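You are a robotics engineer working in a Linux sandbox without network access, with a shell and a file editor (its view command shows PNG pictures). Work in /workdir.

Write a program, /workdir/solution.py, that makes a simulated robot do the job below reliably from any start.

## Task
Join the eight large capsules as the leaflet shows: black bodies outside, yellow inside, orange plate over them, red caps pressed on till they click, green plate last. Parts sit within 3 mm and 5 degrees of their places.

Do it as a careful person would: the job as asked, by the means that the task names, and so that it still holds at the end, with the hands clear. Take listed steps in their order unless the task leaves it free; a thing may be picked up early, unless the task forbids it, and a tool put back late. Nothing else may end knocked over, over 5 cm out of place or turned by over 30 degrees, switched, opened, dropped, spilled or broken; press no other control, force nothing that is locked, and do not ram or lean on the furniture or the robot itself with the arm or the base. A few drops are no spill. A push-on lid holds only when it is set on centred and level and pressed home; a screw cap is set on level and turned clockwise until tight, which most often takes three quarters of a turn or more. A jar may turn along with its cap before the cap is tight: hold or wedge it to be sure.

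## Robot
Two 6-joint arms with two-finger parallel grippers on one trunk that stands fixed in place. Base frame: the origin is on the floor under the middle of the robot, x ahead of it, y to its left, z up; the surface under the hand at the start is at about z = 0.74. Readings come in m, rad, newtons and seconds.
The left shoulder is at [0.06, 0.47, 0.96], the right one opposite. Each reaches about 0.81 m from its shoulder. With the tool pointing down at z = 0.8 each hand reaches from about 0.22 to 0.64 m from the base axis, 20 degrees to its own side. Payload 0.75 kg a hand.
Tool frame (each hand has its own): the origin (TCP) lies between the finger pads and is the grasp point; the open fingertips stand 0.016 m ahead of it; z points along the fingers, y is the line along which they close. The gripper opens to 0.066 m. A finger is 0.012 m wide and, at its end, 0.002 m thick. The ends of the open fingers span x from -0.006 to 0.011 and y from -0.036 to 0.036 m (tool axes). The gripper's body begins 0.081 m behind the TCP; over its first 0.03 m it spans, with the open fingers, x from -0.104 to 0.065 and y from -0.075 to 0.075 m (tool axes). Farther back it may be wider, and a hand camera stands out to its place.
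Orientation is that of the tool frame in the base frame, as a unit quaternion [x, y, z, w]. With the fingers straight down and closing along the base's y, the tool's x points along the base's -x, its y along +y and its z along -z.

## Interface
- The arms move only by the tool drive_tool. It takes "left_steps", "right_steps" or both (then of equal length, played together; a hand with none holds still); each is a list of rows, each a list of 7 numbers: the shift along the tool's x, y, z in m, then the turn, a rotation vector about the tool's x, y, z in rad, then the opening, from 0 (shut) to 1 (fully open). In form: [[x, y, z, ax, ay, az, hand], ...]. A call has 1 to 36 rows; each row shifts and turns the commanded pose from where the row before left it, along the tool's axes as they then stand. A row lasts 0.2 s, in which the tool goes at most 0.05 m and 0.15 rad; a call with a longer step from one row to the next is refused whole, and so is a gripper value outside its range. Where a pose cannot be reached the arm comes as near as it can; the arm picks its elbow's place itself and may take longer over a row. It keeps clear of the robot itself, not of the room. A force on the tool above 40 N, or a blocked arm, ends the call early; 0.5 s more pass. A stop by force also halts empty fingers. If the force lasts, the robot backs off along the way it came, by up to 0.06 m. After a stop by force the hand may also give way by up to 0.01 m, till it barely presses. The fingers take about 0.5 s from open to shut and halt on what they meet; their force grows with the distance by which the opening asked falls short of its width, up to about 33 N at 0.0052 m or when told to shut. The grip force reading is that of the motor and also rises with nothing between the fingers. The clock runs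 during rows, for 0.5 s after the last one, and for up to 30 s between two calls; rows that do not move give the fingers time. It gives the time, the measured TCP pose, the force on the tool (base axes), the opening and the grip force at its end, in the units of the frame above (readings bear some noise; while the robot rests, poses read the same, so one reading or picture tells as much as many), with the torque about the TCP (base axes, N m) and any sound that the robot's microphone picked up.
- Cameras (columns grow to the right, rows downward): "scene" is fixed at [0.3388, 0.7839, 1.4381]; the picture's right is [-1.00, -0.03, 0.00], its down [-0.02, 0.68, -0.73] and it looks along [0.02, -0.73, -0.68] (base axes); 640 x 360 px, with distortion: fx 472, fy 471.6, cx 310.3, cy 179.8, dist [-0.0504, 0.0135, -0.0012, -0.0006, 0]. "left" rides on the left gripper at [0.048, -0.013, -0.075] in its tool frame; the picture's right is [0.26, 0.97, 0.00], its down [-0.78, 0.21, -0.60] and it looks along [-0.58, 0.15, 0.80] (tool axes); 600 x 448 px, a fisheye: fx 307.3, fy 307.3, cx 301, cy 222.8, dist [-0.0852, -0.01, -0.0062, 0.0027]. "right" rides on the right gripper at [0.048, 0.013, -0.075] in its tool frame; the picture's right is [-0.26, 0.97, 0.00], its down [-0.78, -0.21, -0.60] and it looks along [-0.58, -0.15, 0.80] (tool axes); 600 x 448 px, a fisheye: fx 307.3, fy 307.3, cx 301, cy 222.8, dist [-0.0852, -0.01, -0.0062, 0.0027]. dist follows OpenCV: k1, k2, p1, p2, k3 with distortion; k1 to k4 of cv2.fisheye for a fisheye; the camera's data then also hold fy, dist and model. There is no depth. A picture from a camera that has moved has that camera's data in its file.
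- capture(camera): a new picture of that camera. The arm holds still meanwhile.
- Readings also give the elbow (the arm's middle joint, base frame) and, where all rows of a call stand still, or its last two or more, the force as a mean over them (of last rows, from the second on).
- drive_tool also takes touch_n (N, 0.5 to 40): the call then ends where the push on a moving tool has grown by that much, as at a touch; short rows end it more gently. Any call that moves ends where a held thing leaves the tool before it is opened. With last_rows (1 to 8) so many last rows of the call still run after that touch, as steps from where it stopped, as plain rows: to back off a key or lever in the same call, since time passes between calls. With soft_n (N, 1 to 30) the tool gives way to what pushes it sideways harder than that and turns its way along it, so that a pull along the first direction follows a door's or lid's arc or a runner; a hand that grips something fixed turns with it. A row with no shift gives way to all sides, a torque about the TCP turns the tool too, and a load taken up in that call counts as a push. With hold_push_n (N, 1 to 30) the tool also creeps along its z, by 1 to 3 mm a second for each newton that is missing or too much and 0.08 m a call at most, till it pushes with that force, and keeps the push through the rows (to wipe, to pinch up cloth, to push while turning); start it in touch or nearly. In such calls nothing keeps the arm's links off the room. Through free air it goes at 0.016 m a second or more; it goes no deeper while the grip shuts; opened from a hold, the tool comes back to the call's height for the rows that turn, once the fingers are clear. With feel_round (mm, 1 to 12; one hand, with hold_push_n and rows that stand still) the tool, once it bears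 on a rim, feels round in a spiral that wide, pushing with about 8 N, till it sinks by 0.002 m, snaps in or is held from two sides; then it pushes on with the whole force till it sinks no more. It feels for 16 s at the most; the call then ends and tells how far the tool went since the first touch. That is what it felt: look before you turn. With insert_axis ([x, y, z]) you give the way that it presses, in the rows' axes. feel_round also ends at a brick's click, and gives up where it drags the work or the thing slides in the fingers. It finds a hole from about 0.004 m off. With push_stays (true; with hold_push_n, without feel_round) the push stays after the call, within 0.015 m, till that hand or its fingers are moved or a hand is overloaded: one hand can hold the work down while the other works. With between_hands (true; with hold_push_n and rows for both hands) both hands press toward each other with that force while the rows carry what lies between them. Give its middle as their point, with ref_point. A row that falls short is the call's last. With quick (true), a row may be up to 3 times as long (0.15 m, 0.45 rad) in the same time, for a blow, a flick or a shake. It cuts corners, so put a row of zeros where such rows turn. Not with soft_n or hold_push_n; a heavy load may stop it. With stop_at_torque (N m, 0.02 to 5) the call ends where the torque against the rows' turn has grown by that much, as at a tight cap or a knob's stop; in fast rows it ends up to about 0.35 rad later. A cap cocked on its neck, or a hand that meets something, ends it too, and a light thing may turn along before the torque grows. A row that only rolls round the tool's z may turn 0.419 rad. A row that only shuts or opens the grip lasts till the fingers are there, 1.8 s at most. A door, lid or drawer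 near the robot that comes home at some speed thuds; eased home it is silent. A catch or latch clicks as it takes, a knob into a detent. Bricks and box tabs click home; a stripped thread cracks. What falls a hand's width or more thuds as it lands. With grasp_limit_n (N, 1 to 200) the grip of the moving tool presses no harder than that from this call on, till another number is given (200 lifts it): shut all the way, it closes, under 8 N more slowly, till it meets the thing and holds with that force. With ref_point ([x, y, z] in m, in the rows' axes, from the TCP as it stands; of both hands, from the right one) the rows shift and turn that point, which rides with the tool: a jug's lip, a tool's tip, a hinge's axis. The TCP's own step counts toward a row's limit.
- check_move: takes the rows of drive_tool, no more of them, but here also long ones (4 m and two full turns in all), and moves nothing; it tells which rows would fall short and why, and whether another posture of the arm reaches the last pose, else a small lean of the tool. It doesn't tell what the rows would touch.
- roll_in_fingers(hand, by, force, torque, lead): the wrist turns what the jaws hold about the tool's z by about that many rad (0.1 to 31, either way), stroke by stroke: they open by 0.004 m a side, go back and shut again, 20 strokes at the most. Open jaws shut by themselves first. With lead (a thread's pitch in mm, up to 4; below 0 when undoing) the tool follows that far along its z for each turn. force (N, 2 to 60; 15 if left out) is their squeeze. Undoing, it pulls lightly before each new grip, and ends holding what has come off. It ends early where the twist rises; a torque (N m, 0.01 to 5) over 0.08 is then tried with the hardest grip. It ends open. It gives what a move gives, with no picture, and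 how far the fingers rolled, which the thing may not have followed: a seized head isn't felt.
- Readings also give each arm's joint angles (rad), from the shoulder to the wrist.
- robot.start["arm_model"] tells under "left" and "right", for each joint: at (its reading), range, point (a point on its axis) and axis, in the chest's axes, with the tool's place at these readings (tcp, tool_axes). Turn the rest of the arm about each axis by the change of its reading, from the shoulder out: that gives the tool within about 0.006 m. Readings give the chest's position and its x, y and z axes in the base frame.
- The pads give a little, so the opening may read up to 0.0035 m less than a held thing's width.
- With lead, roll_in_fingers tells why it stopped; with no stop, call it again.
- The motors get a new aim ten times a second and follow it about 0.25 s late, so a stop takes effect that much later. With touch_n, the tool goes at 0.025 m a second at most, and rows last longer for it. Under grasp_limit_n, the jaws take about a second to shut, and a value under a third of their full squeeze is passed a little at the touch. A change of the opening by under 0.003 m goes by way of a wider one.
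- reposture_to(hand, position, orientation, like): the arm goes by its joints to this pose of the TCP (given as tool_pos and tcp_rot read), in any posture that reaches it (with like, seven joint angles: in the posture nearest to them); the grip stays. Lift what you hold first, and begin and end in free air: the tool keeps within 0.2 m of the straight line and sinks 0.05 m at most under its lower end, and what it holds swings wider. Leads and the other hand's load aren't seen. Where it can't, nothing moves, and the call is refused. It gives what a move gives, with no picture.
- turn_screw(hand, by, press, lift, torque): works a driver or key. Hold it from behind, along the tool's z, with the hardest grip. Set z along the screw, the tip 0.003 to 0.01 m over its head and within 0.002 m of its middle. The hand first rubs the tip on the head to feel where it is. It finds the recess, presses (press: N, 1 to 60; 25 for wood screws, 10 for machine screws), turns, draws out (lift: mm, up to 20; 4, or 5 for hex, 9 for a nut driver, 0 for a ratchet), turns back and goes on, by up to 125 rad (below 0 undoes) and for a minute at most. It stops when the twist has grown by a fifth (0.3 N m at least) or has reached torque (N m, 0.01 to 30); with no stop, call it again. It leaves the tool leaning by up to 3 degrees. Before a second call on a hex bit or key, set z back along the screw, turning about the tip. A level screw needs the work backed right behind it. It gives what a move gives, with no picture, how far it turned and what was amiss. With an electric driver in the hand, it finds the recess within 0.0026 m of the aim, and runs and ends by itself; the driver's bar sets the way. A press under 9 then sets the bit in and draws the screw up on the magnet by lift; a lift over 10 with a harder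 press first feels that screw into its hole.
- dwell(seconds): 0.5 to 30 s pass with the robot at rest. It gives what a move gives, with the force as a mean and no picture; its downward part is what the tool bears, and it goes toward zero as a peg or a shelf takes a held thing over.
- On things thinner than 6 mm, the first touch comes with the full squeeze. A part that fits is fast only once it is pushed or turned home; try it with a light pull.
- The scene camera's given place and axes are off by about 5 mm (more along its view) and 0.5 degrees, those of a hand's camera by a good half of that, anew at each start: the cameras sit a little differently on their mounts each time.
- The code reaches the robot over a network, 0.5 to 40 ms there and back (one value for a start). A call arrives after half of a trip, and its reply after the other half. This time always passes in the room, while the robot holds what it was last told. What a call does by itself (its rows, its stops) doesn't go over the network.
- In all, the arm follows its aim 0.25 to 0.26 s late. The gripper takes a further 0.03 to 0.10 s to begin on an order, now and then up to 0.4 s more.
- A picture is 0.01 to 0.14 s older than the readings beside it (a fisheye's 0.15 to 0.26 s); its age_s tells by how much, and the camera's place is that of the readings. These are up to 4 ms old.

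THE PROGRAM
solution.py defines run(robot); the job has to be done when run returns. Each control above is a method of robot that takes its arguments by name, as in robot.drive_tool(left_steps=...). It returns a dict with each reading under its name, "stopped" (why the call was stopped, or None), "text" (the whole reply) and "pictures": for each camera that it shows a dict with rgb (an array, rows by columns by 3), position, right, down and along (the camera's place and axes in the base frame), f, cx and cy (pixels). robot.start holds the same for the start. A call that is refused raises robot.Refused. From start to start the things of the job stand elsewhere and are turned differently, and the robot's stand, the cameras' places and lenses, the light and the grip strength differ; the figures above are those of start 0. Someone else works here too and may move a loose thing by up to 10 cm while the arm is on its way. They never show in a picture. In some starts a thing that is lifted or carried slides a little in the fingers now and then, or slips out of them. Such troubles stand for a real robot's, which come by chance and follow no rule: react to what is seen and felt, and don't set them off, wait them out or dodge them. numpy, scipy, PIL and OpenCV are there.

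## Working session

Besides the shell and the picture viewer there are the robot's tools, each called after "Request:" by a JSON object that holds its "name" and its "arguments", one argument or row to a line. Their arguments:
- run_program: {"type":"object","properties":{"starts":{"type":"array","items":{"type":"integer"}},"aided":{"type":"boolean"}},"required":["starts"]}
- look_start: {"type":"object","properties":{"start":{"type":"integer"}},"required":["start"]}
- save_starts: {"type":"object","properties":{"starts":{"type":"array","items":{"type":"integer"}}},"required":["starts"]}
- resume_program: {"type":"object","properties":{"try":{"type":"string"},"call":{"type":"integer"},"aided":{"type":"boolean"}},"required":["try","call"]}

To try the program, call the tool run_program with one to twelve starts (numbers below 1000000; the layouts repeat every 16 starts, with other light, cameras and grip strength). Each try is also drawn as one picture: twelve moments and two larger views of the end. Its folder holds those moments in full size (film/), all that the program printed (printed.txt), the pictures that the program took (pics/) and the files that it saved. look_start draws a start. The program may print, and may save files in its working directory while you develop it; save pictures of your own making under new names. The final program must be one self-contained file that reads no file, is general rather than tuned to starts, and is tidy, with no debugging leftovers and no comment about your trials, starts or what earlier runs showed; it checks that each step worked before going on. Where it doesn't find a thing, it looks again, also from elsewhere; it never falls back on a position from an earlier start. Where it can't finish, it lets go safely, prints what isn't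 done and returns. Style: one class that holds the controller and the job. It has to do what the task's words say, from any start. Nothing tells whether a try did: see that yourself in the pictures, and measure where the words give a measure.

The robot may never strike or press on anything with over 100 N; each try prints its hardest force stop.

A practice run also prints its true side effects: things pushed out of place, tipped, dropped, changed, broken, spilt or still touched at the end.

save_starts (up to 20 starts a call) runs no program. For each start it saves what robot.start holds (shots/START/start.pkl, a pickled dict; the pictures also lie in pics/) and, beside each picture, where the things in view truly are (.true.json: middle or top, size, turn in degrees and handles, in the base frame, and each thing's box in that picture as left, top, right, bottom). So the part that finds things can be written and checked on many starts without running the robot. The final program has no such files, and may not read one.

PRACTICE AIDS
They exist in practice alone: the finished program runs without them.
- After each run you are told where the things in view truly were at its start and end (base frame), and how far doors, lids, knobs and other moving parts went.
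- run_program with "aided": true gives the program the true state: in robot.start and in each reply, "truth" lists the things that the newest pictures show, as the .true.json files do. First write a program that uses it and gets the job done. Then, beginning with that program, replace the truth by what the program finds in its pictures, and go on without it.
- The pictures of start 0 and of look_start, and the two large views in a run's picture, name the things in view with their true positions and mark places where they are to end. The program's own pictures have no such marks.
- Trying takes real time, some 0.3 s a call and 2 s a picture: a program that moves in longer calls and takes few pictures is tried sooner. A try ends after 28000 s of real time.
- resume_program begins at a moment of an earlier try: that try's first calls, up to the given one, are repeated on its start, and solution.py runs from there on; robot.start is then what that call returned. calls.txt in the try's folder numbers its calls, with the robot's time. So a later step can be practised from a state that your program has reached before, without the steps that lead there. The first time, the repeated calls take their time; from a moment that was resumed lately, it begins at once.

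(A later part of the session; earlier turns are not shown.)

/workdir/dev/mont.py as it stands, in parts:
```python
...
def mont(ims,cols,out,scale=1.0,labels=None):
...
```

```bash
cd /workdir/dev; cat kin.py drv.py cam.py edge.py
```

```text
import numpy as np
from scipy.spatial.transform import Rotation as Rot
SH={'left':np.array([0.06,0.47,0.96]),'right':np.array([0.06,-0.47,0.96])}
SG={'left':-1.0,'right':1.0}
LO=np.array([-3.05433,-1.81514,0.03491,-3.05433,-1.8326,-3.05433]); HI=np.array([3.05433,1.22173,3.10669,3.05433,2.19911,3.05433])
UP=np.hypot(0.3,0.05955); UA=np.arctan2(0.05955,0.3); FORE=0.3; HAND=0.1997
def rx(a): c,s=np.cos(a),np.sin(a); return np.array([[1,0,0],[0,c,-s],[0,s,c]])
def ry(a): c,s=np.cos(a),np.sin(a); return np.array([[c,0,s],[0,1,0],[-s,0,c]])
def rz(a): c,s=np.cos(a),np.sin(a); return np.array([[c,-s,0],[s,c,0],[0,0,1]])
def T(R=np.eye(3),p=(0,0,0)):
    M=np.eye(4); M[:3,:3]=R; M[:3,3]=p; return M
def inv(M): return T(M[:3,:3].T,-M[:3,:3].T@M[:3,3])
def rv(R): return Rot.from_matrix(R).as_rotvec()
def ex(v): return Rot.from_rotvec(v).as_matrix()
TOOL=ry(np.pi/2)
def fk(h,q,full=False):
    s=SG[h]
    R1=rz(s*q[0]); R2=R1@ry(q[1]); e=SH[h]+R2@[0.05955,0,0.3]
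    R3=R2@ry(q[2]-np.pi/2); w=e+R3[:,0]*FORE
    R4=R3@rx(s*q[3]); R5=R4@ry(q[4]); R6=R5@rx(s*q[5])
    M=T(R6@TOOL,w+R6[:,0]*HAND)
    if full: return M,np.array([SH[h],SH[h],e,w,w,w]),np.array([s*R1[:,2],R2[:,1],R3[:,1],s*R4[:,0],R5[:,1],s*R6[:,0]])
    return M
def ik(h,M,flip=False):
    s=SG[h]
    w=M[:3,3]-M[:3,2]*HAND-SH[h]
    yaw=np.arctan2(w[1],w[0]); r=np.hypot(w[0],w[1]); d=np.linalg.norm(w)
    if d>UP+FORE: return None
    a=np.arccos(np.clip((UP**2+d*d-FORE**2)/(2*UP*d),-1,1)); b=np.arccos(np.clip((UP**2+FORE**2-d*d)/(2*UP*FORE),-1,1))
    q2=np.arctan2(r,w[2])-a-UA; q3=np.pi-b+UA
    R=(rz(yaw)@ry(q2+q3-np.pi/2)).T@M[:3,:3]@TOOL.T
    sg=-1 if flip else 1
    q5=sg*np.arccos(np.clip(R[0,0],-1,1)); q4=np.arctan2(sg*R[1,0],-sg*R[2,0]); q6=np.arctan2(sg*R[0,1],sg*R[0,2])
    return np.array([s*yaw,q2,q3,s*q4,q5,s*q6])
def joints(r,h): return np.delete(np.array(r[h+'_joint angles']),2)
def read(r,h): return T(Rot.from_quat(r[h+'_tcp_rot']).as_matrix(),r[h+'_tool_pos'])
DOWN=np.array([[-1,0,0],[0,1,0],[0,0,-1.]])
def tool(p,yaw=0,pitch=0):
    """yaw: heading of the camera's view; pitch>0 tips the fingers along the view (camera side low), <0 puts the camera over the TCP"""
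    return T(rz(yaw)@ry(-pitch)@DOWN,p)
if __name__=='__main__':
    import pickle
    for i in range(4):
        s=pickle.load(open(f'/workdir/shots/{i}/start.pkl','rb'))
        for h in SH:
            q=joints(s,h); M=read(s,h); F=fk(h,np.delete(s['arm_model'][h]['at'],2))
            print(np.round((F[:3,3]-M[:3,3])*1e3,1),np.round(np.degrees(rv(F[:3,:3]@M[:3,:3].T)),2),np.round(ik(h,M)-q,4))
import numpy as np, pickle, time
from kin import *
class Drv:
    def __init__(s,robot):
        s.robot=robot; s.r=robot.start; s.cmd={h:read(s.r,h) for h in SH}; s.g={h:1.0 for h in SH}; s.log=[]; s.pics=[]
    def rows(s,h,poses,g):
        out=[]; c=s.cmd[h]
        for P in poses:
            D=inv(c)@P; out.append([*D[:3,3],*rv(D[:3,:3]),g]); c=P
        return [[float(x) for x in r] for r in out]
    def line(s,A,B,step=0.04,ang=0.13):
        v=rv(A[:3,:3].T@B[:3,:3]); d=B[:3,3]-A[:3,3]
        n=int(max(np.linalg.norm(d)/step,np.linalg.norm(v)/ang))+1
        return [T(A[:3,:3]@ex(v*i/n),A[:3,3]+d*i/n) for i in range(1,n+1)]
    def drive(s,h,poses,g=None,quiet=False,**k):
        if g is not None: s.g[h]=g
        for i in range(0,len(poses),36):
            ps=poses[i:i+36]
            r=s.robot.drive_tool(**{h+'_steps':s.rows(h,ps,s.g[h])},**k); s.r=r; s.cmd[h]=ps[-1]
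            if r['stopped']:
                print('STOP',r['stopped']); s.cmd[h]=read(r,h); break
        s.log.append((h,s.cmd[h].copy(),{k:v for k,v in r.items() if k!='pictures'}))
        if not quiet: s.show(h)
        return r
    def show(s,h):
        r=s.r; M=read(r,h); C=s.cmd[h]; qc=ik(h,C); qm=ik(h,M)
        print('%.1f'%r['time'],h[0],np.round(C[:3,3],4),'e',np.round((M[:3,3]-C[:3,3])*1e3,1),'dq',None if qc is None or qm is None else np.round((qm-qc)*1e3,1),'F',r[h+'_wrist_force'],'gap',r[h+'_finger_gap'])
    def move(s,h,P,g=None,still=0,step=0.04,**k): return s.drive(h,s.line(s.cmd[h],P,step)+[P]*still,g,**k)
    def jmove(s,h,P,g=None,still=0,**k):
        qa=ik(h,s.cmd[h]); qb=ik(h,P)
        for n in range(1,80):
            ps=[fk(h,qa+(qb-qa)*i/n) for i in range(1,n+1)]
            R=np.array(s.rows(h,ps,1))
            if np.linalg.norm(R[:,:3],axis=1).max()<0.045 and np.linalg.norm(R[:,3:6],axis=1).max()<0.14: break
        return s.drive(h,ps+[P]*still,g,**k)
    def cap(s,c):
        r=s.robot.capture(camera=c); s.pics.append(dict(cam=c,pic=r['pictures'][c],r={k:v for k,v in s.r.items() if k!='pictures'},cmd=dict(s.cmd),truth=r.get('truth'))); return r['pictures'][c]
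    def save(s): pickle.dump(dict(log=s.log,pics=s.pics),open('log.pkl','wb'))
import numpy as np, cv2
from kin import *
def campose(p):
    R=np.array([p['right'],p['down'],p['along']]).T
    u,_,vt=np.linalg.svd(R); return T(u@vt,p['position'])
def proj(p,C,P):
    X=(np.asarray(P)-C[:3,3])@C[:3,:3]; k=p['dist']
    if p['model']=='fisheye':
        r=np.hypot(X[...,0],X[...,1])+1e-12; t=np.minimum(np.arctan2(r,X[...,2]),1.45); t2=t*t
        s=t*(1+t2*(k[0]+t2*(k[1]+t2*(k[2]+t2*k[3]))))/r
        return np.stack([p['cx']+p['f']*s*X[...,0],p['cy']+p['fy']*s*X[...,1]],-1)
    x=X[...,0]/X[...,2]; y=X[...,1]/X[...,2]; r2=x*x+y*y; s=1+r2*(k[0]+r2*(k[1]+r2*k[4]))
    return np.stack([p['cx']+p['f']*(x*s+2*k[2]*x*y+k[3]*(r2+2*x*x)),p['cy']+p['fy']*(y*s+k[2]*(r2+2*y*y)+2*k[3]*x*y)],-1)
def rays(p,C,uv):
    uv=np.asarray(uv,float).reshape(-1,1,2); K=np.array([[p['f'],0,p['cx']],[0,p['fy'],p['cy']],[0,0,1]])
    n=(cv2.fisheye.undistortPoints(uv,K,np.array(p['dist'])) if p['model']=='fisheye' else cv2.undistortPoints(uv,K,np.array(p['dist']))).reshape(-1,2)
    d=np.c_[n,np.ones(len(n))]; d/=np.linalg.norm(d,axis=1)[:,None]
    return d@C[:3,:3].T
def onplane(p,C,uv,z):
    d=rays(p,C,uv); return C[:3,3]+d*((z-C[2,3])/d[:,2])[:,None]
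def topdown(p,C,z,x0,x1,y0,y1,res=0.0005):
    xs=np.arange(x1,x0,-res); ys=np.arange(y1,y0,-res)
    P=np.stack(np.broadcast_arrays(xs[:,None],ys[None,:],z),-1)
    uv=proj(p,C,P).astype(np.float32)
    return cv2.remap(p['rgb'],uv[...,0],uv[...,1],cv2.INTER_CUBIC)
import numpy as np, cv2
from cam import *
# signatures over (log light, warmth, greenness): inside minus outside, scaled so that a clear edge gives about 1
SIG=np.array([[0,1/0.5,0],[1/0.6,0,0],[0,0,1/0.4],[0,1/0.35,0],[1/0.3,0,0],[0,1/1.0,0]],np.float32)
SIGNED=np.array([1,1,1,0,0,1],bool)
WARM,WALL,GREEN,TINT,ANY,ORANGE=range(6)
def ring(x,y,z,r,hole,kind,n=12):
    a=(np.arange(n)+0.5)*2*np.pi/n; d=np.c_[np.cos(a),np.sin(a),0*a]
    return np.c_[d*r+[x,y,z],-d if hole else d,np.full(n,kind)]
def rect(x,y,z,hx,hy,kind,step=0.008,corner=0.004):
    out=[]
    for s in (-1,1):
        for t in np.linspace(-hy+corner,hy-corner,int(2*hy/step)+1): out.append([x+s*hx,y+t,z,s,0,0,kind])
        for t in np.linspace(-hx+corner,hx-corner,int(2*hx/step)+1): out.append([x+t,y+s*hy,z,0,s,0,kind])
    return np.array(out)
G0=dict(bx0=-0.195,bx1=0.125,by=0.315,bz=0.752,rx0=-0.02,rx1=-0.11,ry=0.22,rp=0.04,rhx=0.014,rhy=0.08,rz=0.764,rr=0.008,
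        px0=-0.02,px1=-0.11,py=-0.22,pp=0.04,pz=0.757,pr=0.0065,sx=0.044,sy=0.11,sz=0.760,gx=0.029,gy=0.098,gz=0.776,hx=0.014,hp=0.036,hr=0.0078,
        ox=-0.125,oz=0.770,ohx=0.029,ohy=0.098,ohr=0.0085,opy=0.085,opr=0.0045,cx=0.09,cy=-0.213,cz=0.777,chr=0.009,chx=0.029,chy=0.098,cpr=0.0045)
def model(g,plates=True):
    E=[rect((g['bx0']+g['bx1'])/2,0,g['bz'],(G0['bx1']-G0['bx0'])/2,G0['by'],TINT,0.012)]
    E[0][:,0]=np.interp(E[0][:,0]-(g['bx0']+g['bx1'])/2,[-0.16,0.16],[g['bx0'],g['bx1']]); E[0][:,1]*=g['by']/G0['by']
    def sized(x,y,z,hx,hy,hx0,hy0,kind):
        e=rect(0,0,z,hx0,hy0,kind); e[:,0]=e[:,0]*hx/hx0+x; e[:,1]=e[:,1]*hy/hy0+y; return e
    for x in (g['rx0'],g['rx1']):
        E.append(sized(x,g['ry'],g['rz'],g['rhx'],g['rhy'],0.014,0.08,WARM))
        E+=[ring(x,g['ry']+k*g['rp'],g['rz'],g['rr'],1,WALL) for k in (-1.5,-.5,.5,1.5)]
    for x in (g['px0'],g['px1']): E+=[ring(x,g['py']+k*g['pp'],g['pz'],g['pr'],0,WARM) for k in (-1.5,-.5,.5,1.5)]
    E.append(sized(0,0,g['sz'],g['sx'],g['sy'],0.044,0.11,ANY)); E.append(sized(0,0,g['gz'],g['gx'],g['gy'],0.029,0.098,GREEN))
    H=[(s*g['hx'],k*g['hp']) for s in (-1,1) for k in (-1.5,-.5,.5,1.5)]
    E+=[ring(x,y,g['gz'],g['hr'],1,GREEN,16) for x,y in H]
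    if plates:
        E.append(sized(g['ox'],0,g['oz'],g['ohx'],g['ohy'],0.029,0.098,ORANGE))
        E+=[ring(x+g['ox'],y,g['oz'],g['ohr'],1,ORANGE) for x,y in H]+[ring(g['ox'],s*g['opy'],g['oz'],g['opr'],1,ORANGE,8) for s in (-1,1)]
        E.append(sized(g['cx'],g['cy'],g['cz'],g['chx'],g['chy'],0.029,0.098,GREEN))
        E+=[ring(x+g['cx'],y+g['cy'],g['cz'],g['chr'],1,GREEN) for x,y in H]+[ring(g['cx'],g['cy']+s*g['opy'],g['cz'],g['cpr'],1,GREEN,8) for s in (-1,1)]
    return np.vstack(E)
def features(p):
    if 'feat' not in p:
        I=cv2.GaussianBlur(p['rgb'].astype(np.float32),(0,0),0.8); L=np.log(I+15)
        p['smooth']=I
        p['feat']=np.dstack([np.log(I.mean(2)+15),L[...,0]-L[...,2],L[...,1]-(L[...,0]+L[...,2])/2])
        ok=np.ones(I.shape[:2],np.uint8)
        if p['model']=='fisheye':
            dark=((I.max(2)<85)&(np.abs(p['feat'][...,2])<0.15)).astype(np.uint8)
            dark=cv2.morphologyEx(dark,cv2.MORPH_OPEN,np.ones((3,3)))
            n,lab=cv2.connectedComponents(dark); bad=np.isin(lab,[k for k in np.unique(np.r_[lab[-1],lab[:,0],lab[:,-1]]) if k])
            ok=1-cv2.dilate(bad.astype(np.uint8),np.ones((7,7)))
        ok[:3]=ok[-3:]=0; ok[:,:3]=ok[:,-3:]=0
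        p['ok']=ok
    return p['feat']
def sample(img,uv):
    uv=uv.astype(np.float32); return cv2.remap(img,uv[...,0],uv[...,1],cv2.INTER_LINEAR,borderMode=cv2.BORDER_REPLICATE)
def inside(p,uv):
    h,w=p['ok'].shape; return p['ok'][np.clip(uv[...,1].round().astype(int),0,h-1),np.clip(uv[...,0].round().astype(int),0,w-1)]>0
def view(p,C,E):
    P=E[:,:3]; n=E[:,3:6]; t=np.cross([0,0,1.],n)
    uv=proj(p,C,P); dt=proj(p,C,P+1e-4*t)-uv; dn=proj(p,C,P+1e-4*n)-uv
    N=np.c_[dt[:,1],-dt[:,0]]; N/=np.linalg.norm(N,axis=1)[:,None]+1e-12; N*=np.sign((N*dn).sum(1))[:,None]
    d=C[:3,3]-P; facing=(d*n).sum(1)/np.linalg.norm(d,axis=1)
    kind=np.where(facing>0.12,WALL,E[:,6]).astype(int)
    X=(P-C[:3,3])@C[:3,:3]
    ok=(X[:,2]>0.45*np.linalg.norm(X,axis=1))&((facing>0.2)|(facing<0.08))
    return uv,N,kind,ok
def jac(p,C,P):
    uv=proj(p,C,P); J=np.empty((len(P),2,6))
    for k in range(6):
        d=np.zeros(6); d[k]=1e-5; J[:,:,k]=(proj(p,nudge(C,d),P)-uv)/1e-5
    return J
def nudge(C,d): return T(ex(d[3:])@C[:3,:3],C[:3,3]+d[:3])
def delta(A,B): return np.r_[B[:3,3]-A[:3,3],rv(B[:3,:3]@A[:3,:3].T)]
def trace(p,uv,N,kind,reach):
    s=np.arange(-reach-2,reach+3); U=uv[:,None]+s[None,:,None]*N[:,None]
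    F=sample(p['feat'],U); f=(F*SIG[kind][:,None]).sum(2)
    r=f[:,:-4]-f[:,4:]; r=np.where(SIGNED[kind][:,None],r,np.abs(r))*inside(p,U[:,2:-2])
    I=sample(p['smooth'],U); g=np.linalg.norm(I[:,2:]-I[:,:-2],axis=2)
    c=g[:,1:-1]; peak=(c>=g[:,:-2])&(c>g[:,2:])&(r>0.25)
    off=s[2:-2]+0.5*(g[:,:-2]-g[:,2:])/np.minimum(g[:,:-2]-2*c+g[:,2:],-1e-6)
    return off,np.where(peak,np.minimum(r,1),0)
def refine(p,C,E,C0,W0,scales=(3,2,1.2,0.8,0.6,0.6)):
    for k,sc in enumerate(scales):
        uv,N,kind,ok=view(p,C,E); ok&=inside(p,uv); idx=np.flatnonzero(ok)
        if len(idx)<10: return C,0,W0,None
        uv,N,kind=uv[ok],N[ok],kind[ok]
        off,st=trace(p,uv,N,kind,int(2.5*sc+2)); J=np.einsum('ni,nik->nk',N,jac(p,C,E[ok,:3])); d=np.zeros(6); d0=delta(C0,C)
        for it in range(3):
            res=off-(J@d)[:,None]; w=st/(1+(res/sc)**2)**2; j=w.argmax(1); a=np.arange(len(j)); w=w[a,j]; o=off[a,j]
            H=(J*w[:,None]).T@J/1.0+W0; d=np.linalg.solve(H,J.T@(w*o)/1.0-W0@d0)
        C=nudge(C,d)
    return C,w.sum(),H,dict(idx=idx,uv=uv,N=N,o=o,w=w,kind=kind)
def coarse(p,C0,E,cov,n=4000,keep=4,rng=np.random.default_rng(0)):
    uv,N,kind,ok=view(p,C0,E); h,w=p['ok'].shape
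    ok&=(uv[:,0]>0)&(uv[:,0]<w)&(uv[:,1]>0)&(uv[:,1]<h); idx=np.flatnonzero(ok); idx=rng.permutation(idx)[:400]
    uv,N,kind=uv[idx],N[idx],kind[idx]; J=jac(p,C0,E[idx,:3]).astype(np.float32)
    F=cv2.resize(p['feat'],None,fx=.5,fy=.5,interpolation=cv2.INTER_AREA); okm=p['ok'][::2,::2]
    gx=cv2.Sobel(F,-1,1,0)/4; gy=cv2.Sobel(F,-1,0,1)/4
    b=np.round(np.arctan2(N[:,1],N[:,0])/(np.pi/6)).astype(int)%12; keys,which=np.unique(kind*12+b,return_inverse=True); maps=[]
    for key in keys:
        k,a=key//12,key%12*np.pi/6; x,y=gx@SIG[k],gy@SIG[k]; r=-(x*np.cos(a)+y*np.sin(a)); t=np.abs(y*np.cos(a)-x*np.sin(a))
        r=np.clip((r if SIGNED[k] else np.abs(r))-t,0,0.7)*okm
        maps.append(cv2.GaussianBlur(cv2.dilate(r.astype(np.float32),np.ones((2,2))),(0,0),1.0))
    maps=np.array(maps); A=np.linalg.cholesky(cov)
    def score(Z):
        U=(uv[:,:,None].astype(np.float32)+J@(A@Z.T).astype(np.float32))/2+0.5
        return maps[which[:,None],np.clip(U[:,1].astype(int),0,maps.shape[1]-1),np.clip(U[:,0].astype(int),0,maps.shape[2]-1)].sum(0)-0.3*(Z**2).sum(1)
    Z=rng.normal(size=(n,6)); s=score(Z)
    for sig in (0.3,0.15,0.08):
        best=Z[np.argsort(-s)[:30]]; Z=np.vstack([best,np.repeat(best,40,0)+sig*rng.normal(size=(1200,6))]); s=score(Z)
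    out=[]
    for i in np.argsort(-s)[:200]:
        if all(np.abs(J@(A@(Z[i]-z))).mean()>4 for z in out): out.append(Z[i])
        if len(out)==keep: break
    return [nudge(C0,A@z) for z in out]
def locate(p,C0,E,cov):
    features(p); W0=np.linalg.inv(cov)
    return max((refine(p,C,E,C0,W0) for C in coarse(p,C0,E,cov)),key=lambda r:r[1])
def draw(p,info,f=1):
    im=cv2.resize(p['rgb'][...,::-1],None,fx=f,fy=f,interpolation=cv2.INTER_CUBIC).copy()
    if info:
        for u,w in zip(info['uv'],info['w']): cv2.circle(im,tuple(((u+0.5)*f-0.5).round().astype(int)),1,(255,0,0) if w>0.25 else (0,0,255),-1)
    return im
```

View /workdir/start0/pics/000_scene.png

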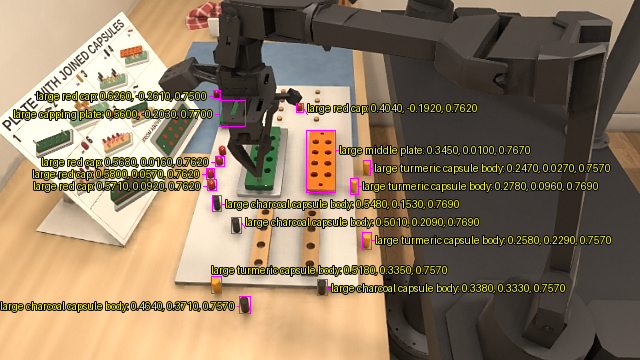

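```bash
cd /workdir/dev; cat calib1.py calib2.py calib3.py calib4.py calib5.py mont.py; cat ../solution.py; ls ../v ../runs ../pics | head -80
```

```text
from edge import *; import pickle,time
from mont import mont
np.set_printoptions(suppress=True,linewidth=200,precision=2)
L=pickle.load(open('../runs/004_start0/log.pkl','rb'))['pics'][1:]
O=np.array([0.47,0.01,0,0,0,0,0])
g=dict(G0); cov=np.diag([0.008]*3+[0.05]*3)**2; W0=np.linalg.inv(cov)
E=model(g)+O; t=time.time()
C=[locate(l['pic'],campose(l['pic']),E,cov)[0] for l in L]; print((time.time()-t)/len(L))
free=[k for k in g if k not in ('bz','ox','oz')]
for rnd,sc in enumerate((3,3,2,2,1.5,1,1,0.7,0.7)):
    E=model(g)+O; dE=[(model({**g,k:g[k]+1e-5})+O-E)[:,:3]/1e-5 for k in free]
    Hs=np.eye(len(free))/0.02**2; bs=np.zeros(len(free)); infos=[]
    for i,l in enumerate(L):
        p=l['pic']; C[i],s,H,info=refine(p,C[i],E,campose(p),W0,(sc,sc)); infos.append((s,info))
        idx=info['idx']; J=np.einsum('ni,nik->nk',info['N'],jac(p,C[i],E[idx,:3])); w=info['w']
        o=info['o']+((info['uv']-proj(p,C[i],E[idx,:3]))*info['N']).sum(1)
        B=np.array([-(J[:,:3]*d[idx]).sum(1) for d in dE]).T
        Hc=(J*w[:,None]).T@J+W0; X=(J*w[:,None]).T@B
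        Hs+=(B*w[:,None]).T@B-X.T@np.linalg.solve(Hc,X); bs+=B.T@(w*o)-X.T@np.linalg.solve(Hc,J.T@(w*o)-W0@delta(campose(p),C[i]))
    d=np.linalg.solve(Hs,bs)
    for k,x in zip(free,d): g[k]+=x
    print(sc,np.mean([s for s,_ in infos]))
print({k:round(float(v)*1e3,2) for k,v in g.items()})
for i,l in enumerate(L):
    d=delta(campose(l['pic']),C[i]); print(i+1,l['cam'],int(infos[i][0]),len(infos[i][1]['w']),d[:3]*1e3,np.degrees(d[3:]))
pickle.dump((g,C),open('calib1.pkl','wb'))
mont([draw(L[i]['pic'],infos[i][1]) for i in (0,4,9,13,22,36)],3,'../v/a.png')
from edge import *; import pickle,time
np.set_printoptions(suppress=True,linewidth=200,precision=2)
L=pickle.load(open('../runs/004_start0/log.pkl','rb'))['pics'][1:]
g,C=pickle.load(open('calib1.pkl','rb'))
def grav(h,q):
    M,pts,ax=fk(h,q,True)
    e,w=pts[2],pts[3]
    masses=[(1,0.8,(pts[0]+e)/2),(2,0.85,(e+w)/2),(5,0.8,(M@[-0.01,0,-0.1,1])[:3])]
    return np.array([sum(np.cross(c-pts[j],[0,0,-9.81*m])@ax[j] for k,m,c in masses if k>=j) for j in range(6)])
for h in SH:
    D=[];A=[];prev=None;ids=[]
    for i,l in enumerate(L):
        if l['cam']!=h: continue
        Cr=campose(l['pic']); q=ik(h,read(l['r'],h)); M,pts,ax=fk(h,q,True)
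        J=np.array([np.r_[np.cross(a,Cr[:3,3]-p),a] for p,a in zip(pts,ax)]).T
        Mo=np.zeros((6,6)); Mo[:3,:3]=M[:3,:3]; Mo[3:,3:]=M[:3,:3]
        e=ik(h,l['cmd'][h])-q
        A.append(np.hstack([J,Mo,J*grav(h,q),J*np.sign(e+[0,0.01,0,0,0,0])])); D.append(delta(Cr,C[i])); ids.append(i+1)
    A=np.array(A);D=np.array(D); w=np.array([1/0.0005]*3+[1/0.002]*3)
    for name,pr in (('off+mount',[0.05]*6+[0.003]*3+[0.005]*3+[1e-7]*12),('+grav',[0.05]*6+[0.003]*3+[0.005]*3+[0.01]*6+[1e-7]*6),('+play',[0.05]*6+[0.003]*3+[0.005]*3+[0.01]*6+[0.01]*6)):
        a=(A*w[None,:,None]).reshape(-1,A.shape[2]); b=(D*w).ravel()
        x=np.linalg.solve(a.T@a+np.diag(1/np.array(pr)**2),a.T@b); R=D-A@x
        print(h,name,'rms',R[:,:3].std(0)*1e3,np.degrees(R[:,3:].std(0)),'\n  off deg',np.degrees(x[:6]),'mount',x[6:9]*1e3,np.degrees(x[9:12]),'\n  grav mrad/Nm',x[12:18]*1e3,'play mrad',x[18:]*1e3)
from edge import *; import pickle,glob
from mont import mont
np.set_printoptions(suppress=True,linewidth=200,precision=2)
F0=dict(xa=0.006,t=0.002,xb=-0.006,zb=0.016,yb=0,xc=-0.022,yc=0.0,xd=0.018,yd=0.018,za=0.016)
def fingers(f,gap):
    P=[];Tn=[];In=[]
    for s in (-1,1):
        m=np.array([1,s,1]); o=np.array([0,s*gap/2,0])
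        A=np.array([f['xa'],0,f['za']]); A2=A+[0,f['t'],0]; B=np.array([f['xb'],f['yb'],f['zb']]); Cc=np.array([f['xc'],f['yc'],-0.04]); D=np.array([f['xd'],f['yd'],-0.015])
        mid=np.array([0,0.005,-0.005])
        for a,b,n,lo,hi in ((A2,D,14,0.08,1),(A,B,7,0.15,0.85),(B,Cc,16,0.06,1)):
            for u in np.linspace(lo,hi,n): P.append((a+(b-a)*u)*m+o); Tn.append((b-a)*m); In.append(mid*m+o)
    return np.array(P),np.array(Tn),np.array(In)
def meas(p,C,f,gap,sc):
    P,Tn,In=fingers(f,gap); uv=proj(p,C,P); dt=proj(p,C,P+1e-3*Tn)-uv; N=np.c_[dt[:,1],-dt[:,0]]; N/=np.linalg.norm(N,axis=1)[:,None]; N*=np.sign((N*(uv-proj(p,C,In))).sum(1))[:,None]
    reach=int(2.5*sc+2); s=np.arange(-reach-1,reach+2); I=sample(p['grey'],uv[:,None]+s[None,:,None]*N[:,None]); g=I[:,2:]-I[:,:-2]
    j=np.clip((g*(I[:,:-2]<110)/(1+(s[1:-1]/(2*sc))**2)).argmax(1),1,g.shape[1]-2); a=np.arange(len(j))
    o=s[1:-1][j]+np.clip(0.5*(g[a,j-1]-g[a,j+1])/np.minimum(g[a,j-1]-2*g[a,j]+g[a,j+1],-1e-6),-1,1)
    w=np.clip(g[a,j]/30,0,1)/(1+(o/sc)**2)
    return P,uv,N,o,w
cams=[]
for d in sorted(glob.glob('../runs/005_start*')):
    L=pickle.load(open(d+'/log.pkl','rb'))['pics']
    for h in SH:
        ls=[l for l in L if l['cam']==h]; M=inv(read(ls[0]['r'],h))@campose(ls[0]['pic'])
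        ls=[l for l in ls if l['r'][h+'_finger_gap']>0.025][:6]
        for l in ls: l['pic']['grey']=cv2.GaussianBlur(l['pic']['rgb'].astype(np.float32).mean(2),(0,0),0.8); l['gap']=0.066 if l['r'][h+'_finger_gap']>0.05 else 0.033
        cams.append(dict(M0=M,M=M.copy(),ls=ls,h=h,d=d))
f=dict(F0); free=[k for k in f if k not in ()]; W0=np.diag(1/np.array([0.0025]*3+[0.005]*3)**2)
for sc in (10,10,7,5,3,3,2,1.5,1,1,0.7,0.7):
    Hs=np.eye(len(free))/0.01**2; bs=np.zeros(len(free)); st=[]; tot=[]
    for c in cams:
        Js=[];Bs=[];os_=[];ws=[]
        for l in c['ls']:
            P,uv,N,o,w=meas(l['pic'],c['M'],f,l['gap'],sc); J=np.einsum('ni,nik->nk',N,jac(l['pic'],c['M'],P)); l['info']=dict(uv=uv,w=w)
            Bs.append(np.array([-(J[:,:3]*(fingers({**f,k:f[k]+1e-5},l['gap'])[0]-P)/1e-5).sum(1) for k in free]).T); Js.append(J); os_.append(o); ws.append(w)
        J,B,o,w=np.vstack(Js),np.vstack(Bs),np.hstack(os_),np.hstack(ws)/3; tot.append(np.median(np.abs(o)))
        Hc=(J*w[:,None]).T@J+W0; X=(J*w[:,None]).T@B; bc=J.T@(w*o)-W0@delta(c['M0'],c['M'])
        Hs+=(B*w[:,None]).T@B-X.T@np.linalg.solve(Hc,X); bs+=B.T@(w*o)-X.T@np.linalg.solve(Hc,bc); st.append((Hc,X,bc))
    d=np.linalg.solve(Hs,bs)
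    for k,x in zip(free,d): f[k]+=x
    for c,(Hc,X,bc) in zip(cams,st): c['M']=nudge(c['M'],np.linalg.solve(Hc,bc-X@d))
print(np.array(tot)); print({k:round(float(v)*1e3,2) for k,v in f.items()})
for c in cams: d=delta(c['M0'],c['M']); print(c['d'][-7:],c['h'],c['M'][:3,3]*1e3,d[:3]*1e3,np.degrees(d[3:]))
mont([draw(c['ls'][k]['pic'],c['ls'][k]['info']) for c in cams[:3] for k in (0,1)],3,'../v/a.png')
from kin import *; import pickle,glob
np.set_printoptions(suppress=True,linewidth=200,precision=2)
def J6(h,q):
    M,pts,ax=fk(h,q,True); return np.array([np.r_[np.cross(a,M[:3,3]-p),a] for p,a in zip(pts,ax)]).T
def grav(h,q):
    M,pts,ax=fk(h,q,True)
    e,w=pts[2],pts[3]
    masses=[(1,0.8,(pts[0]+e)/2),(2,0.85,(e+w)/2),(5,0.8,(M@[-0.01,0,-0.1,1])[:3])]
    return np.array([sum(np.cross(c-pts[j],[0,0,-9.81*m])@ax[j] for k,m,c in masses if k>=j) for j in range(6)])
def bestq(h,r):
    q=joints(r,h); M=read(r,h); F=fk(h,q); J=J6(h,q); w=np.array([1/1e-4]*3+[1/1e-3]*3)
    e=np.r_[M[:3,3]-F[:3,3],rv(M[:3,:3]@F[:3,:3].T)]
    A=J*w[:,None]; return q+np.linalg.solve(A.T@A+np.eye(6)/6e-4**2,A.T@(e*w))
if __name__=='__main__':
  for d in ['../runs/003_start0']+sorted(glob.glob('../runs/005_start*'))[:5]:
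    L=pickle.load(open(d+'/log.pkl','rb'))['log']
    for h in SH:
        E=[];Tq=[];G=[];DQ=[];prev=None
        for hh,C,r in L:
            if hh!=h: continue
            q=bestq(h,r); qc=ik(h,C)
            if qc is None: continue
            if prev is not None:
                E.append(qc-q); Tq.append(J6(h,q).T@np.r_[r[h+'_wrist_force'],r[h+'_moment']]); G.append(grav(h,q)); DQ.append(q-prev)
            prev=q
        if len(E)<10: continue
        E,Tq,G,DQ=map(np.array,(E,Tq,G,DQ)); out=[]
        for j in range(6):
            A=np.c_[E[:,j],G[:,j]+1e-9,np.ones(len(E))]; x=np.linalg.lstsq(A,Tq[:,j],rcond=None)[0]
            m=np.abs(DQ[:,j])>0.015; s=np.sign(DQ[m,j]); B=np.c_[s,s*np.abs(G[m,j]),G[m,j]]; y=np.linalg.solve(B.T@B+np.diag([0,0.02,0.02]),B.T@E[m,j])*1e3
            out.append('j%d kp%6.1f(%.2f) fr %4.1f+%4.1fG sag %4.1f (%.1f)'%(j+1,-x[0],(Tq[:,j]-A@x).std(),*y,(E[m,j]*1e3-B@y).std()))
        print(d[-8:],h[0],' | '.join(out[:3])); print('          ',' | '.join(out[3:]))
  print(np.abs(G).mean(0))
from calib4 import *
L=pickle.load(open('../runs/003_start0/log.pkl','rb'))['log']; h='left'
E=[];Tq=[];Tw=[];Mo=[]
for hh,C,r in L[6:]:
    q=bestq(h,r); qc=ik(h,C); M,pts,ax=fk(h,q,True); F=np.array(r.get(h+'_mean force',r[h+'_wrist_force']))
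    E.append(qc-q); Tq.append([np.cross(M[:3,3]-p,F)@a for p,a in zip(pts,ax)]); Tw.append([np.cross(pts[3]-p,F)@a for p,a in zip(pts,ax)]); Mo.append(ax@r[h+'_moment'])
E,Tq,Tw,Mo=map(np.array,(E,Tq,Tw,Mo))
for name,Y in (('tcp',Tq),('wrist',Tw),('mom',Mo)):
    A=np.c_[E,np.ones(len(E))]; x=np.linalg.lstsq(A,Y,rcond=None)[0]; print(name); print(np.c_[x.T,(Y-A@x).std(0),Y.std(0)])
print((E[:24]*1e3).round(1))
import cv2, numpy as np, pickle, sys
def mont(ims,cols,out,scale=1.0,labels=None):
    h=max(i.shape[0] for i in ims); w=max(i.shape[1] for i in ims)
    rows=(len(ims)+cols-1)//cols; M=np.zeros((rows*h,cols*w,3),np.uint8)
    for k,i in enumerate(ims):
        i=np.ascontiguousarray(i).copy()
        cv2.putText(i,str(labels[k] if labels is not None else k),(5,20),0,0.6,(0,255,255),2)
        M[k//cols*h:k//cols*h+i.shape[0],k%cols*w:k%cols*w+i.shape[1]]=i
    if scale!=1: M=cv2.resize(M,None,fx=scale,fy=scale,interpolation=cv2.INTER_AREA if scale<1 else cv2.INTER_CUBIC)
    cv2.imwrite(out,M)
if __name__=='__main__':
    L=pickle.load(open(sys.argv[1]+'/log.pkl','rb'))['pics']
    idx=eval(sys.argv[2]); cols=int(sys.argv[3]) if len(sys.argv)>3 else 3
    mont([L[i]['pic']['rgb'][...,::-1] for i in idx],cols,'/workdir/v/a.png',float(sys.argv[4]) if len(sys.argv)>4 else 1,list(idx))
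import sys; sys.path.insert(0,'/workdir/dev')
from drv import *
import json,os,re
np.set_printoptions(suppress=True,linewidth=200)
def good(h,P):
    q=ik(h,P)
    if q is None or (q<LO+0.08).any() or (q>HI-0.08).any() or q[2]<0.5 or q[4]<0.35 or abs(q[3])>1.4: return None
    return q
def run(robot):
    d=Drv(robot)
    n=int(re.search(r'start(\d+)',os.getcwd()).group(1))%16
    things={tuple(t['centre']):t for c in ('scene','left','right') for t in json.load(open(f'/workdir/shots/{n}/pics/000_{c}.true.json'))['things']}.values()
    O=np.array([t['centre'] for t in things if 'middle' in t['name']][0])+[0.125,0,0]; O[2]=0
    park={'left':tool([0.2,0.62,1.0],0.8),'right':tool([0.2,-0.62,1.0],-0.8)}
    d.jmove('right',park['right'],quiet=True); d.jmove('left',park['left'],quiet=True); d.cap('scene')
    def look(h,target,dist,g,pitches=(-0.55,-0.45,-0.65),aim=(0,0,0)):
        q0=ik(h,d.cmd[h]); best=None
        for k,pitch in enumerate(pitches):
            for yaw in np.arange(0,6.28,0.17):
                P=tool([0,0,0],yaw,pitch); cam=np.array([0.048,0,-0.075]); dirn=np.array([-0.4,0,0.9165])
                P[:3,3]=target-P[:3,:3]@(cam+dirn*dist)
                q=good(h,P)
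                if q is None or (P@[-0.104,0,-0.1,1])[0]>O[0]+0.15: continue
                c=np.abs(q-q0).sum()*0.2+k+abs(q[3])
                if best is None or c<best[0]: best=(c,P)
        if best is None: print('skip',h,target); return False
        up=d.cmd[h].copy(); up[2,3]=max(up[2,3],0.87); d.move(h,up,quiet=True)
        up=best[1].copy(); up[2,3]=max(up[2,3],0.87); d.jmove(h,up,g,quiet=True); d.move(h,best[1],still=2,quiet=True); d.cap(h); return True
    for h,s in (('left',1),('right',-1)):
        for (x,y),g in zip(((-0.04,0.36),(-0.1,0.2),(0.02,0.2),(-0.1,0.03),(0.0,0.05)),(1,0.5,0.22,0.0,1)):
            look(h,O+[x,s*y,0.74],0.27,g)
        k=0
        for t in things:
            c=np.array(t['centre'])
            if (c[1]>0)!=(h=='left'): continue
            if t['tilt']>20 or ('capping' in t['name']):
                look(h,c,0.19 if 'capping' in t['name'] else 0.14,1); look(h,c,0.17,1,(-0.1,-0.25,-0.4))
            elif k<2 and 'plate' not in t['name']: k+=look(h,c,0.15,1)
        up=d.cmd[h].copy(); up[2,3]=max(up[2,3],0.87); d.move(h,up,quiet=True)
        d.jmove(h,park[h],quiet=True)
    pickle.dump(dict(log=d.log,pics=d.pics,O=O),open('log.pkl','wb'))
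../pics:

../runs:
002_start0
003_start0
004_start0
005_start1
005_start11
005_start12
005_start13
005_start14
005_start3
005_start5
005_start6
005_start7

../v:
a.png
b.png
hands.png
s0.png
scenes0.png
scenes1.png
scenes2.png
scenes3.png
```

```bash
cd /workdir; ls shots/3 shots/3/pics; cat shots/3/pics/000_scene.true.json | head -c 3000; echo; python3 -c "
import pickle
d=pickle.load(open('runs/005_start3/log.pkl','rb'))
print(d.keys(), d['O'])
for p in d['pics']: print(p['cam'], len(p['truth'] or []))
print(d['pics'][1]['truth'][:3])
print(d['log'][3][2]['text'])
"
```

```text
shots/3:
pics
start.pkl

shots/3/pics:
000_left.json
000_left.png
000_left.true.json
000_right.json
000_right.png
000_right.true.json
000_scene.json
000_scene.png
000_scene.true.json
{"time_s": 0.0, "things": [{"name": "large charcoal capsule body", "centre": [0.515, 0.214, 0.769], "size": [0.014, 0.014, 0.034], "yaw": -45.0, "tilt": 0, "foot_top_z": [0.752, 0.786], "box": [213, 240, 222, 255]}, {"name": "large turmeric capsule body", "centre": [0.567, 0.076, 0.769], "size": [0.014, 0.014, 0.034], "yaw": 161.0, "tilt": 0, "foot_top_z": [0.752, 0.786], "box": [222, 187, 230, 201]}, {"name": "large turmeric capsule body", "centre": [0.607, -0.031, 0.757], "size": [0.014, 0.014, 0.034], "yaw": 9.0, "tilt": 0, "foot_top_z": [0.74, 0.774], "box": [229, 158, 236, 171]}, {"name": "large charcoal capsule body", "centre": [0.55, 0.221, 0.769], "size": [0.014, 0.014, 0.034], "yaw": 56.0, "tilt": 0, "foot_top_z": [0.752, 0.786], "box": [195, 238, 205, 252]}, {"name": "large charcoal capsule body", "centre": [0.28, 0.074, 0.769], "size": [0.014, 0.014, 0.034], "yaw": -102.0, "tilt": 0, "foot_top_z": [0.752, 0.786], "box": [346, 219, 354, 234]}, {"name": "large turmeric capsule body", "centre": [0.572, 0.018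, 0.769], "size": [0.014, 0.014, 0.034], "yaw": 146.0, "tilt": 0, "foot_top_z": [0.752, 0.786], "box": [232, 170, 239, 184]}, {"name": "large turmeric capsule body", "centre": [0.316, 0.296, 0.769], "size": [0.014, 0.014, 0.034], "yaw": 111.0, "tilt": 0, "foot_top_z": [0.752, 0.786], "box": [292, 305, 301, 321]}, {"name": "large charcoal capsule body", "centre": [0.279, 0.12, 0.769], "size": [0.014, 0.014, 0.034], "yaw": -129.0, "tilt": 0, "foot_top_z": [0.752, 0.786], "box": [341, 235, 349, 251]}, {"name": "large middle plate", "centre": [0.345, 0.01, 0.767], "size": [0.196, 0.058, 0.006], "yaw": -90.0, "tilt": 0, "foot_top_z": [0.764, 0.77], "box": [303, 168, 353, 236]}, {"name": "large capping plate", "centre": [0.493, -0.326, 0.756], "size": [0.196, 0.058, 0.013], "yaw": 84.0, "tilt": 6, "foot_top_z": [0.74, 0.773], "box": [291, 101, 327, 126]}, {"name": "large red cap", "centre": [0.639, -0.107, 0.749], "size": [0.017, 0.017, 0.02], "yaw": -155.0, "tilt": 117, "foot_top_z": [0.735, 0.763], "box": [231, 142, 239, 151]}, {"name": "large red cap", "centre": [0.247, -0.036, 0.75], "size": [0.017, 0.017, 0.02], "yaw": -133.0, "tilt": 180, "foot_top_z": [0.74, 0.761], "box": [372, 195, 381, 205]}, {"name": "large red cap", "centre": [0.312, -0.144, 0.762], "size": [0.017, 0.017, 0.02], "yaw": 127.0, "tilt": 0, "foot_top_z": [0.752, 0.772], "box": [357, 157, 364, 167]}, {"name": "large red cap", "centre": [0.394, -0.142, 0.762], "size": [0.017, 0.017, 0.02], "yaw": -140.0, "tilt": 0, "foot_top_z": [0.752, 0.772], "box": [325, 151, 332, 160]}, {"name": "large red cap", "centre": [0.539, -0.025, 0.762], "size": [0.017, 0.017, 0.02], "yaw": -83.0, "tilt": 0, "foot_top_z": [0.752, 0.772], "box": [253, 167, 261, 177]}, {"name": "large red cap", "centre": [0.398, -0.097, 0.762],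 "size": [0.017, 0.017, 0.02], "yaw": -168.0, "tilt": 0, "foot_top_z": [0.752, 0.772], "box": [318, 162, 325, 171]}]}
dict_keys(['log', 'pics', 'O']) [0.47 0.01 0.  ]
scene 16
left 16
left 16
left 16
left 16
left 16
left 16
left 16
right 16
right 16
right 16
right 16
right 16
right 16
right 16
right 16
right 16
right 16
right 16
right 16
right 16
[{'name': 'large charcoal capsule body', 'centre': [0.515, 0.214, 0.769], 'size': [0.014, 0.014, 0.034], 'yaw': -45.0, 'tilt': 0, 'foot_top_z': [0.752, 0.786]}, {'name': 'large turmeric capsule body', 'centre': [0.567, 0.076, 0.769], 'size': [0.014, 0.014, 0.034], 'yaw': 161.0, 'tilt': 0, 'foot_top_z': [0.752, 0.786]}, {'name': 'large turmeric capsule body', 'centre': [0.607, -0.031, 0.757], 'size': [0.014, 0.014, 0.034], 'yaw': 9.0, 'tilt': 0, 'foot_top_z': [0.74, 0.774]}]
time: 11.3
left_tool_pos: [0.4638, 0.3523, 0.9174]
left_tcp_rot: [0.16, 0.949, 0.04, -0.268]
left_wrist_force: [-9.4, 1.5, -0.1]
left_moment: [0.03, -0.11, 0.02]
left_finger_gap: 0.066
left_gripper_force: 0.0
left_joint angles: [0.288, 0.67, 0.0, 1.138, -0.012, 1.883, -0.045]
left_elbow: [0.2829, 0.4032, 1.1594]
right_tool_pos: [0.2027, -0.6183, 0.9967]
right_tcp_rot: [0.391, 0.92, 0.014, -0.002]
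right_wrist_force: [2.8, -0.9, 0.5]
right_moment: [-0.02, 0.05, 0.0]
right_finger_gap: 0.066
right_gripper_force: 0.0
right_joint angles: [-0.827, -0.48, 0.0, 2.243, 0.024, 1.395, -0.03]
right_elbow: [0.0025, -0.4061, 1.2544]
left joints allow a turn about the tool's z of: [2.967, -2.967]
chest position: [-0.0, -0.0, 0.96]
chest axes: [[1.0, 0.0, 0.0], [0.0, 1.0, 0.0], [0.0, 0.0, 1.0]]
```

```bash
cd /workdir; ls runs/002_start0 runs/002_start0/pics | head -60; cd dev; python3 mont.py ../runs/005_start3 "[0,1,2,4,5,8]" 3
```

```text
runs/002_start0:
calls.txt
film
film.png
log.pkl
pics
printed.txt
solution.py

runs/002_start0/pics:
000_left.json
000_left.png
000_right.json
000_right.png
000_scene.json
000_scene.png
002_right.json
002_right.png
004_left.json
004_left.png
006_left.json
006_left.png
009_left.json
009_left.png
011_left.json
011_left.png
012_scene.json
012_scene.png
017_left.json
017_left.png
019_left.json
019_left.png
022_left.json
022_left.png
```

View /workdir/v/a.png

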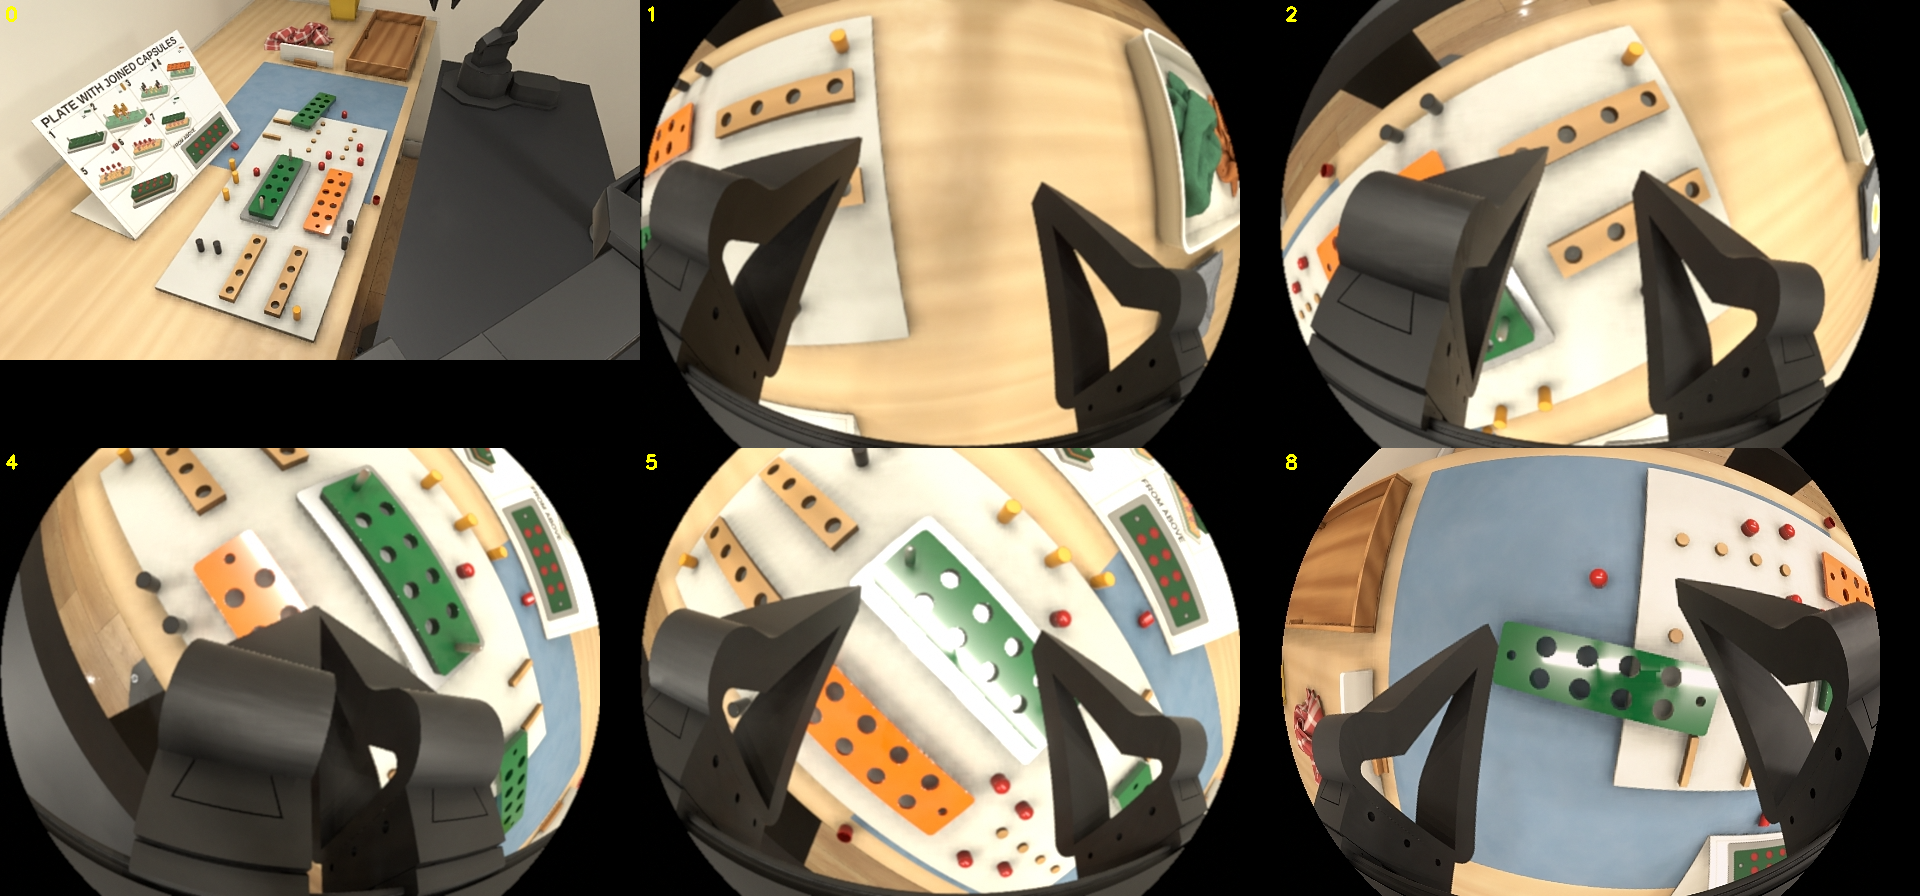

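```bash
cd /workdir; python3 -c "
import cv2,sys
sys.path.insert(0,'dev')
from mont import mont
ims=[cv2.imread('runs/002_start0/pics/%s_left.png'%n) for n in ('017','019','022')]
mont(ims,3,'v/a.png',1.1)
"
```

```text
(no output)
```

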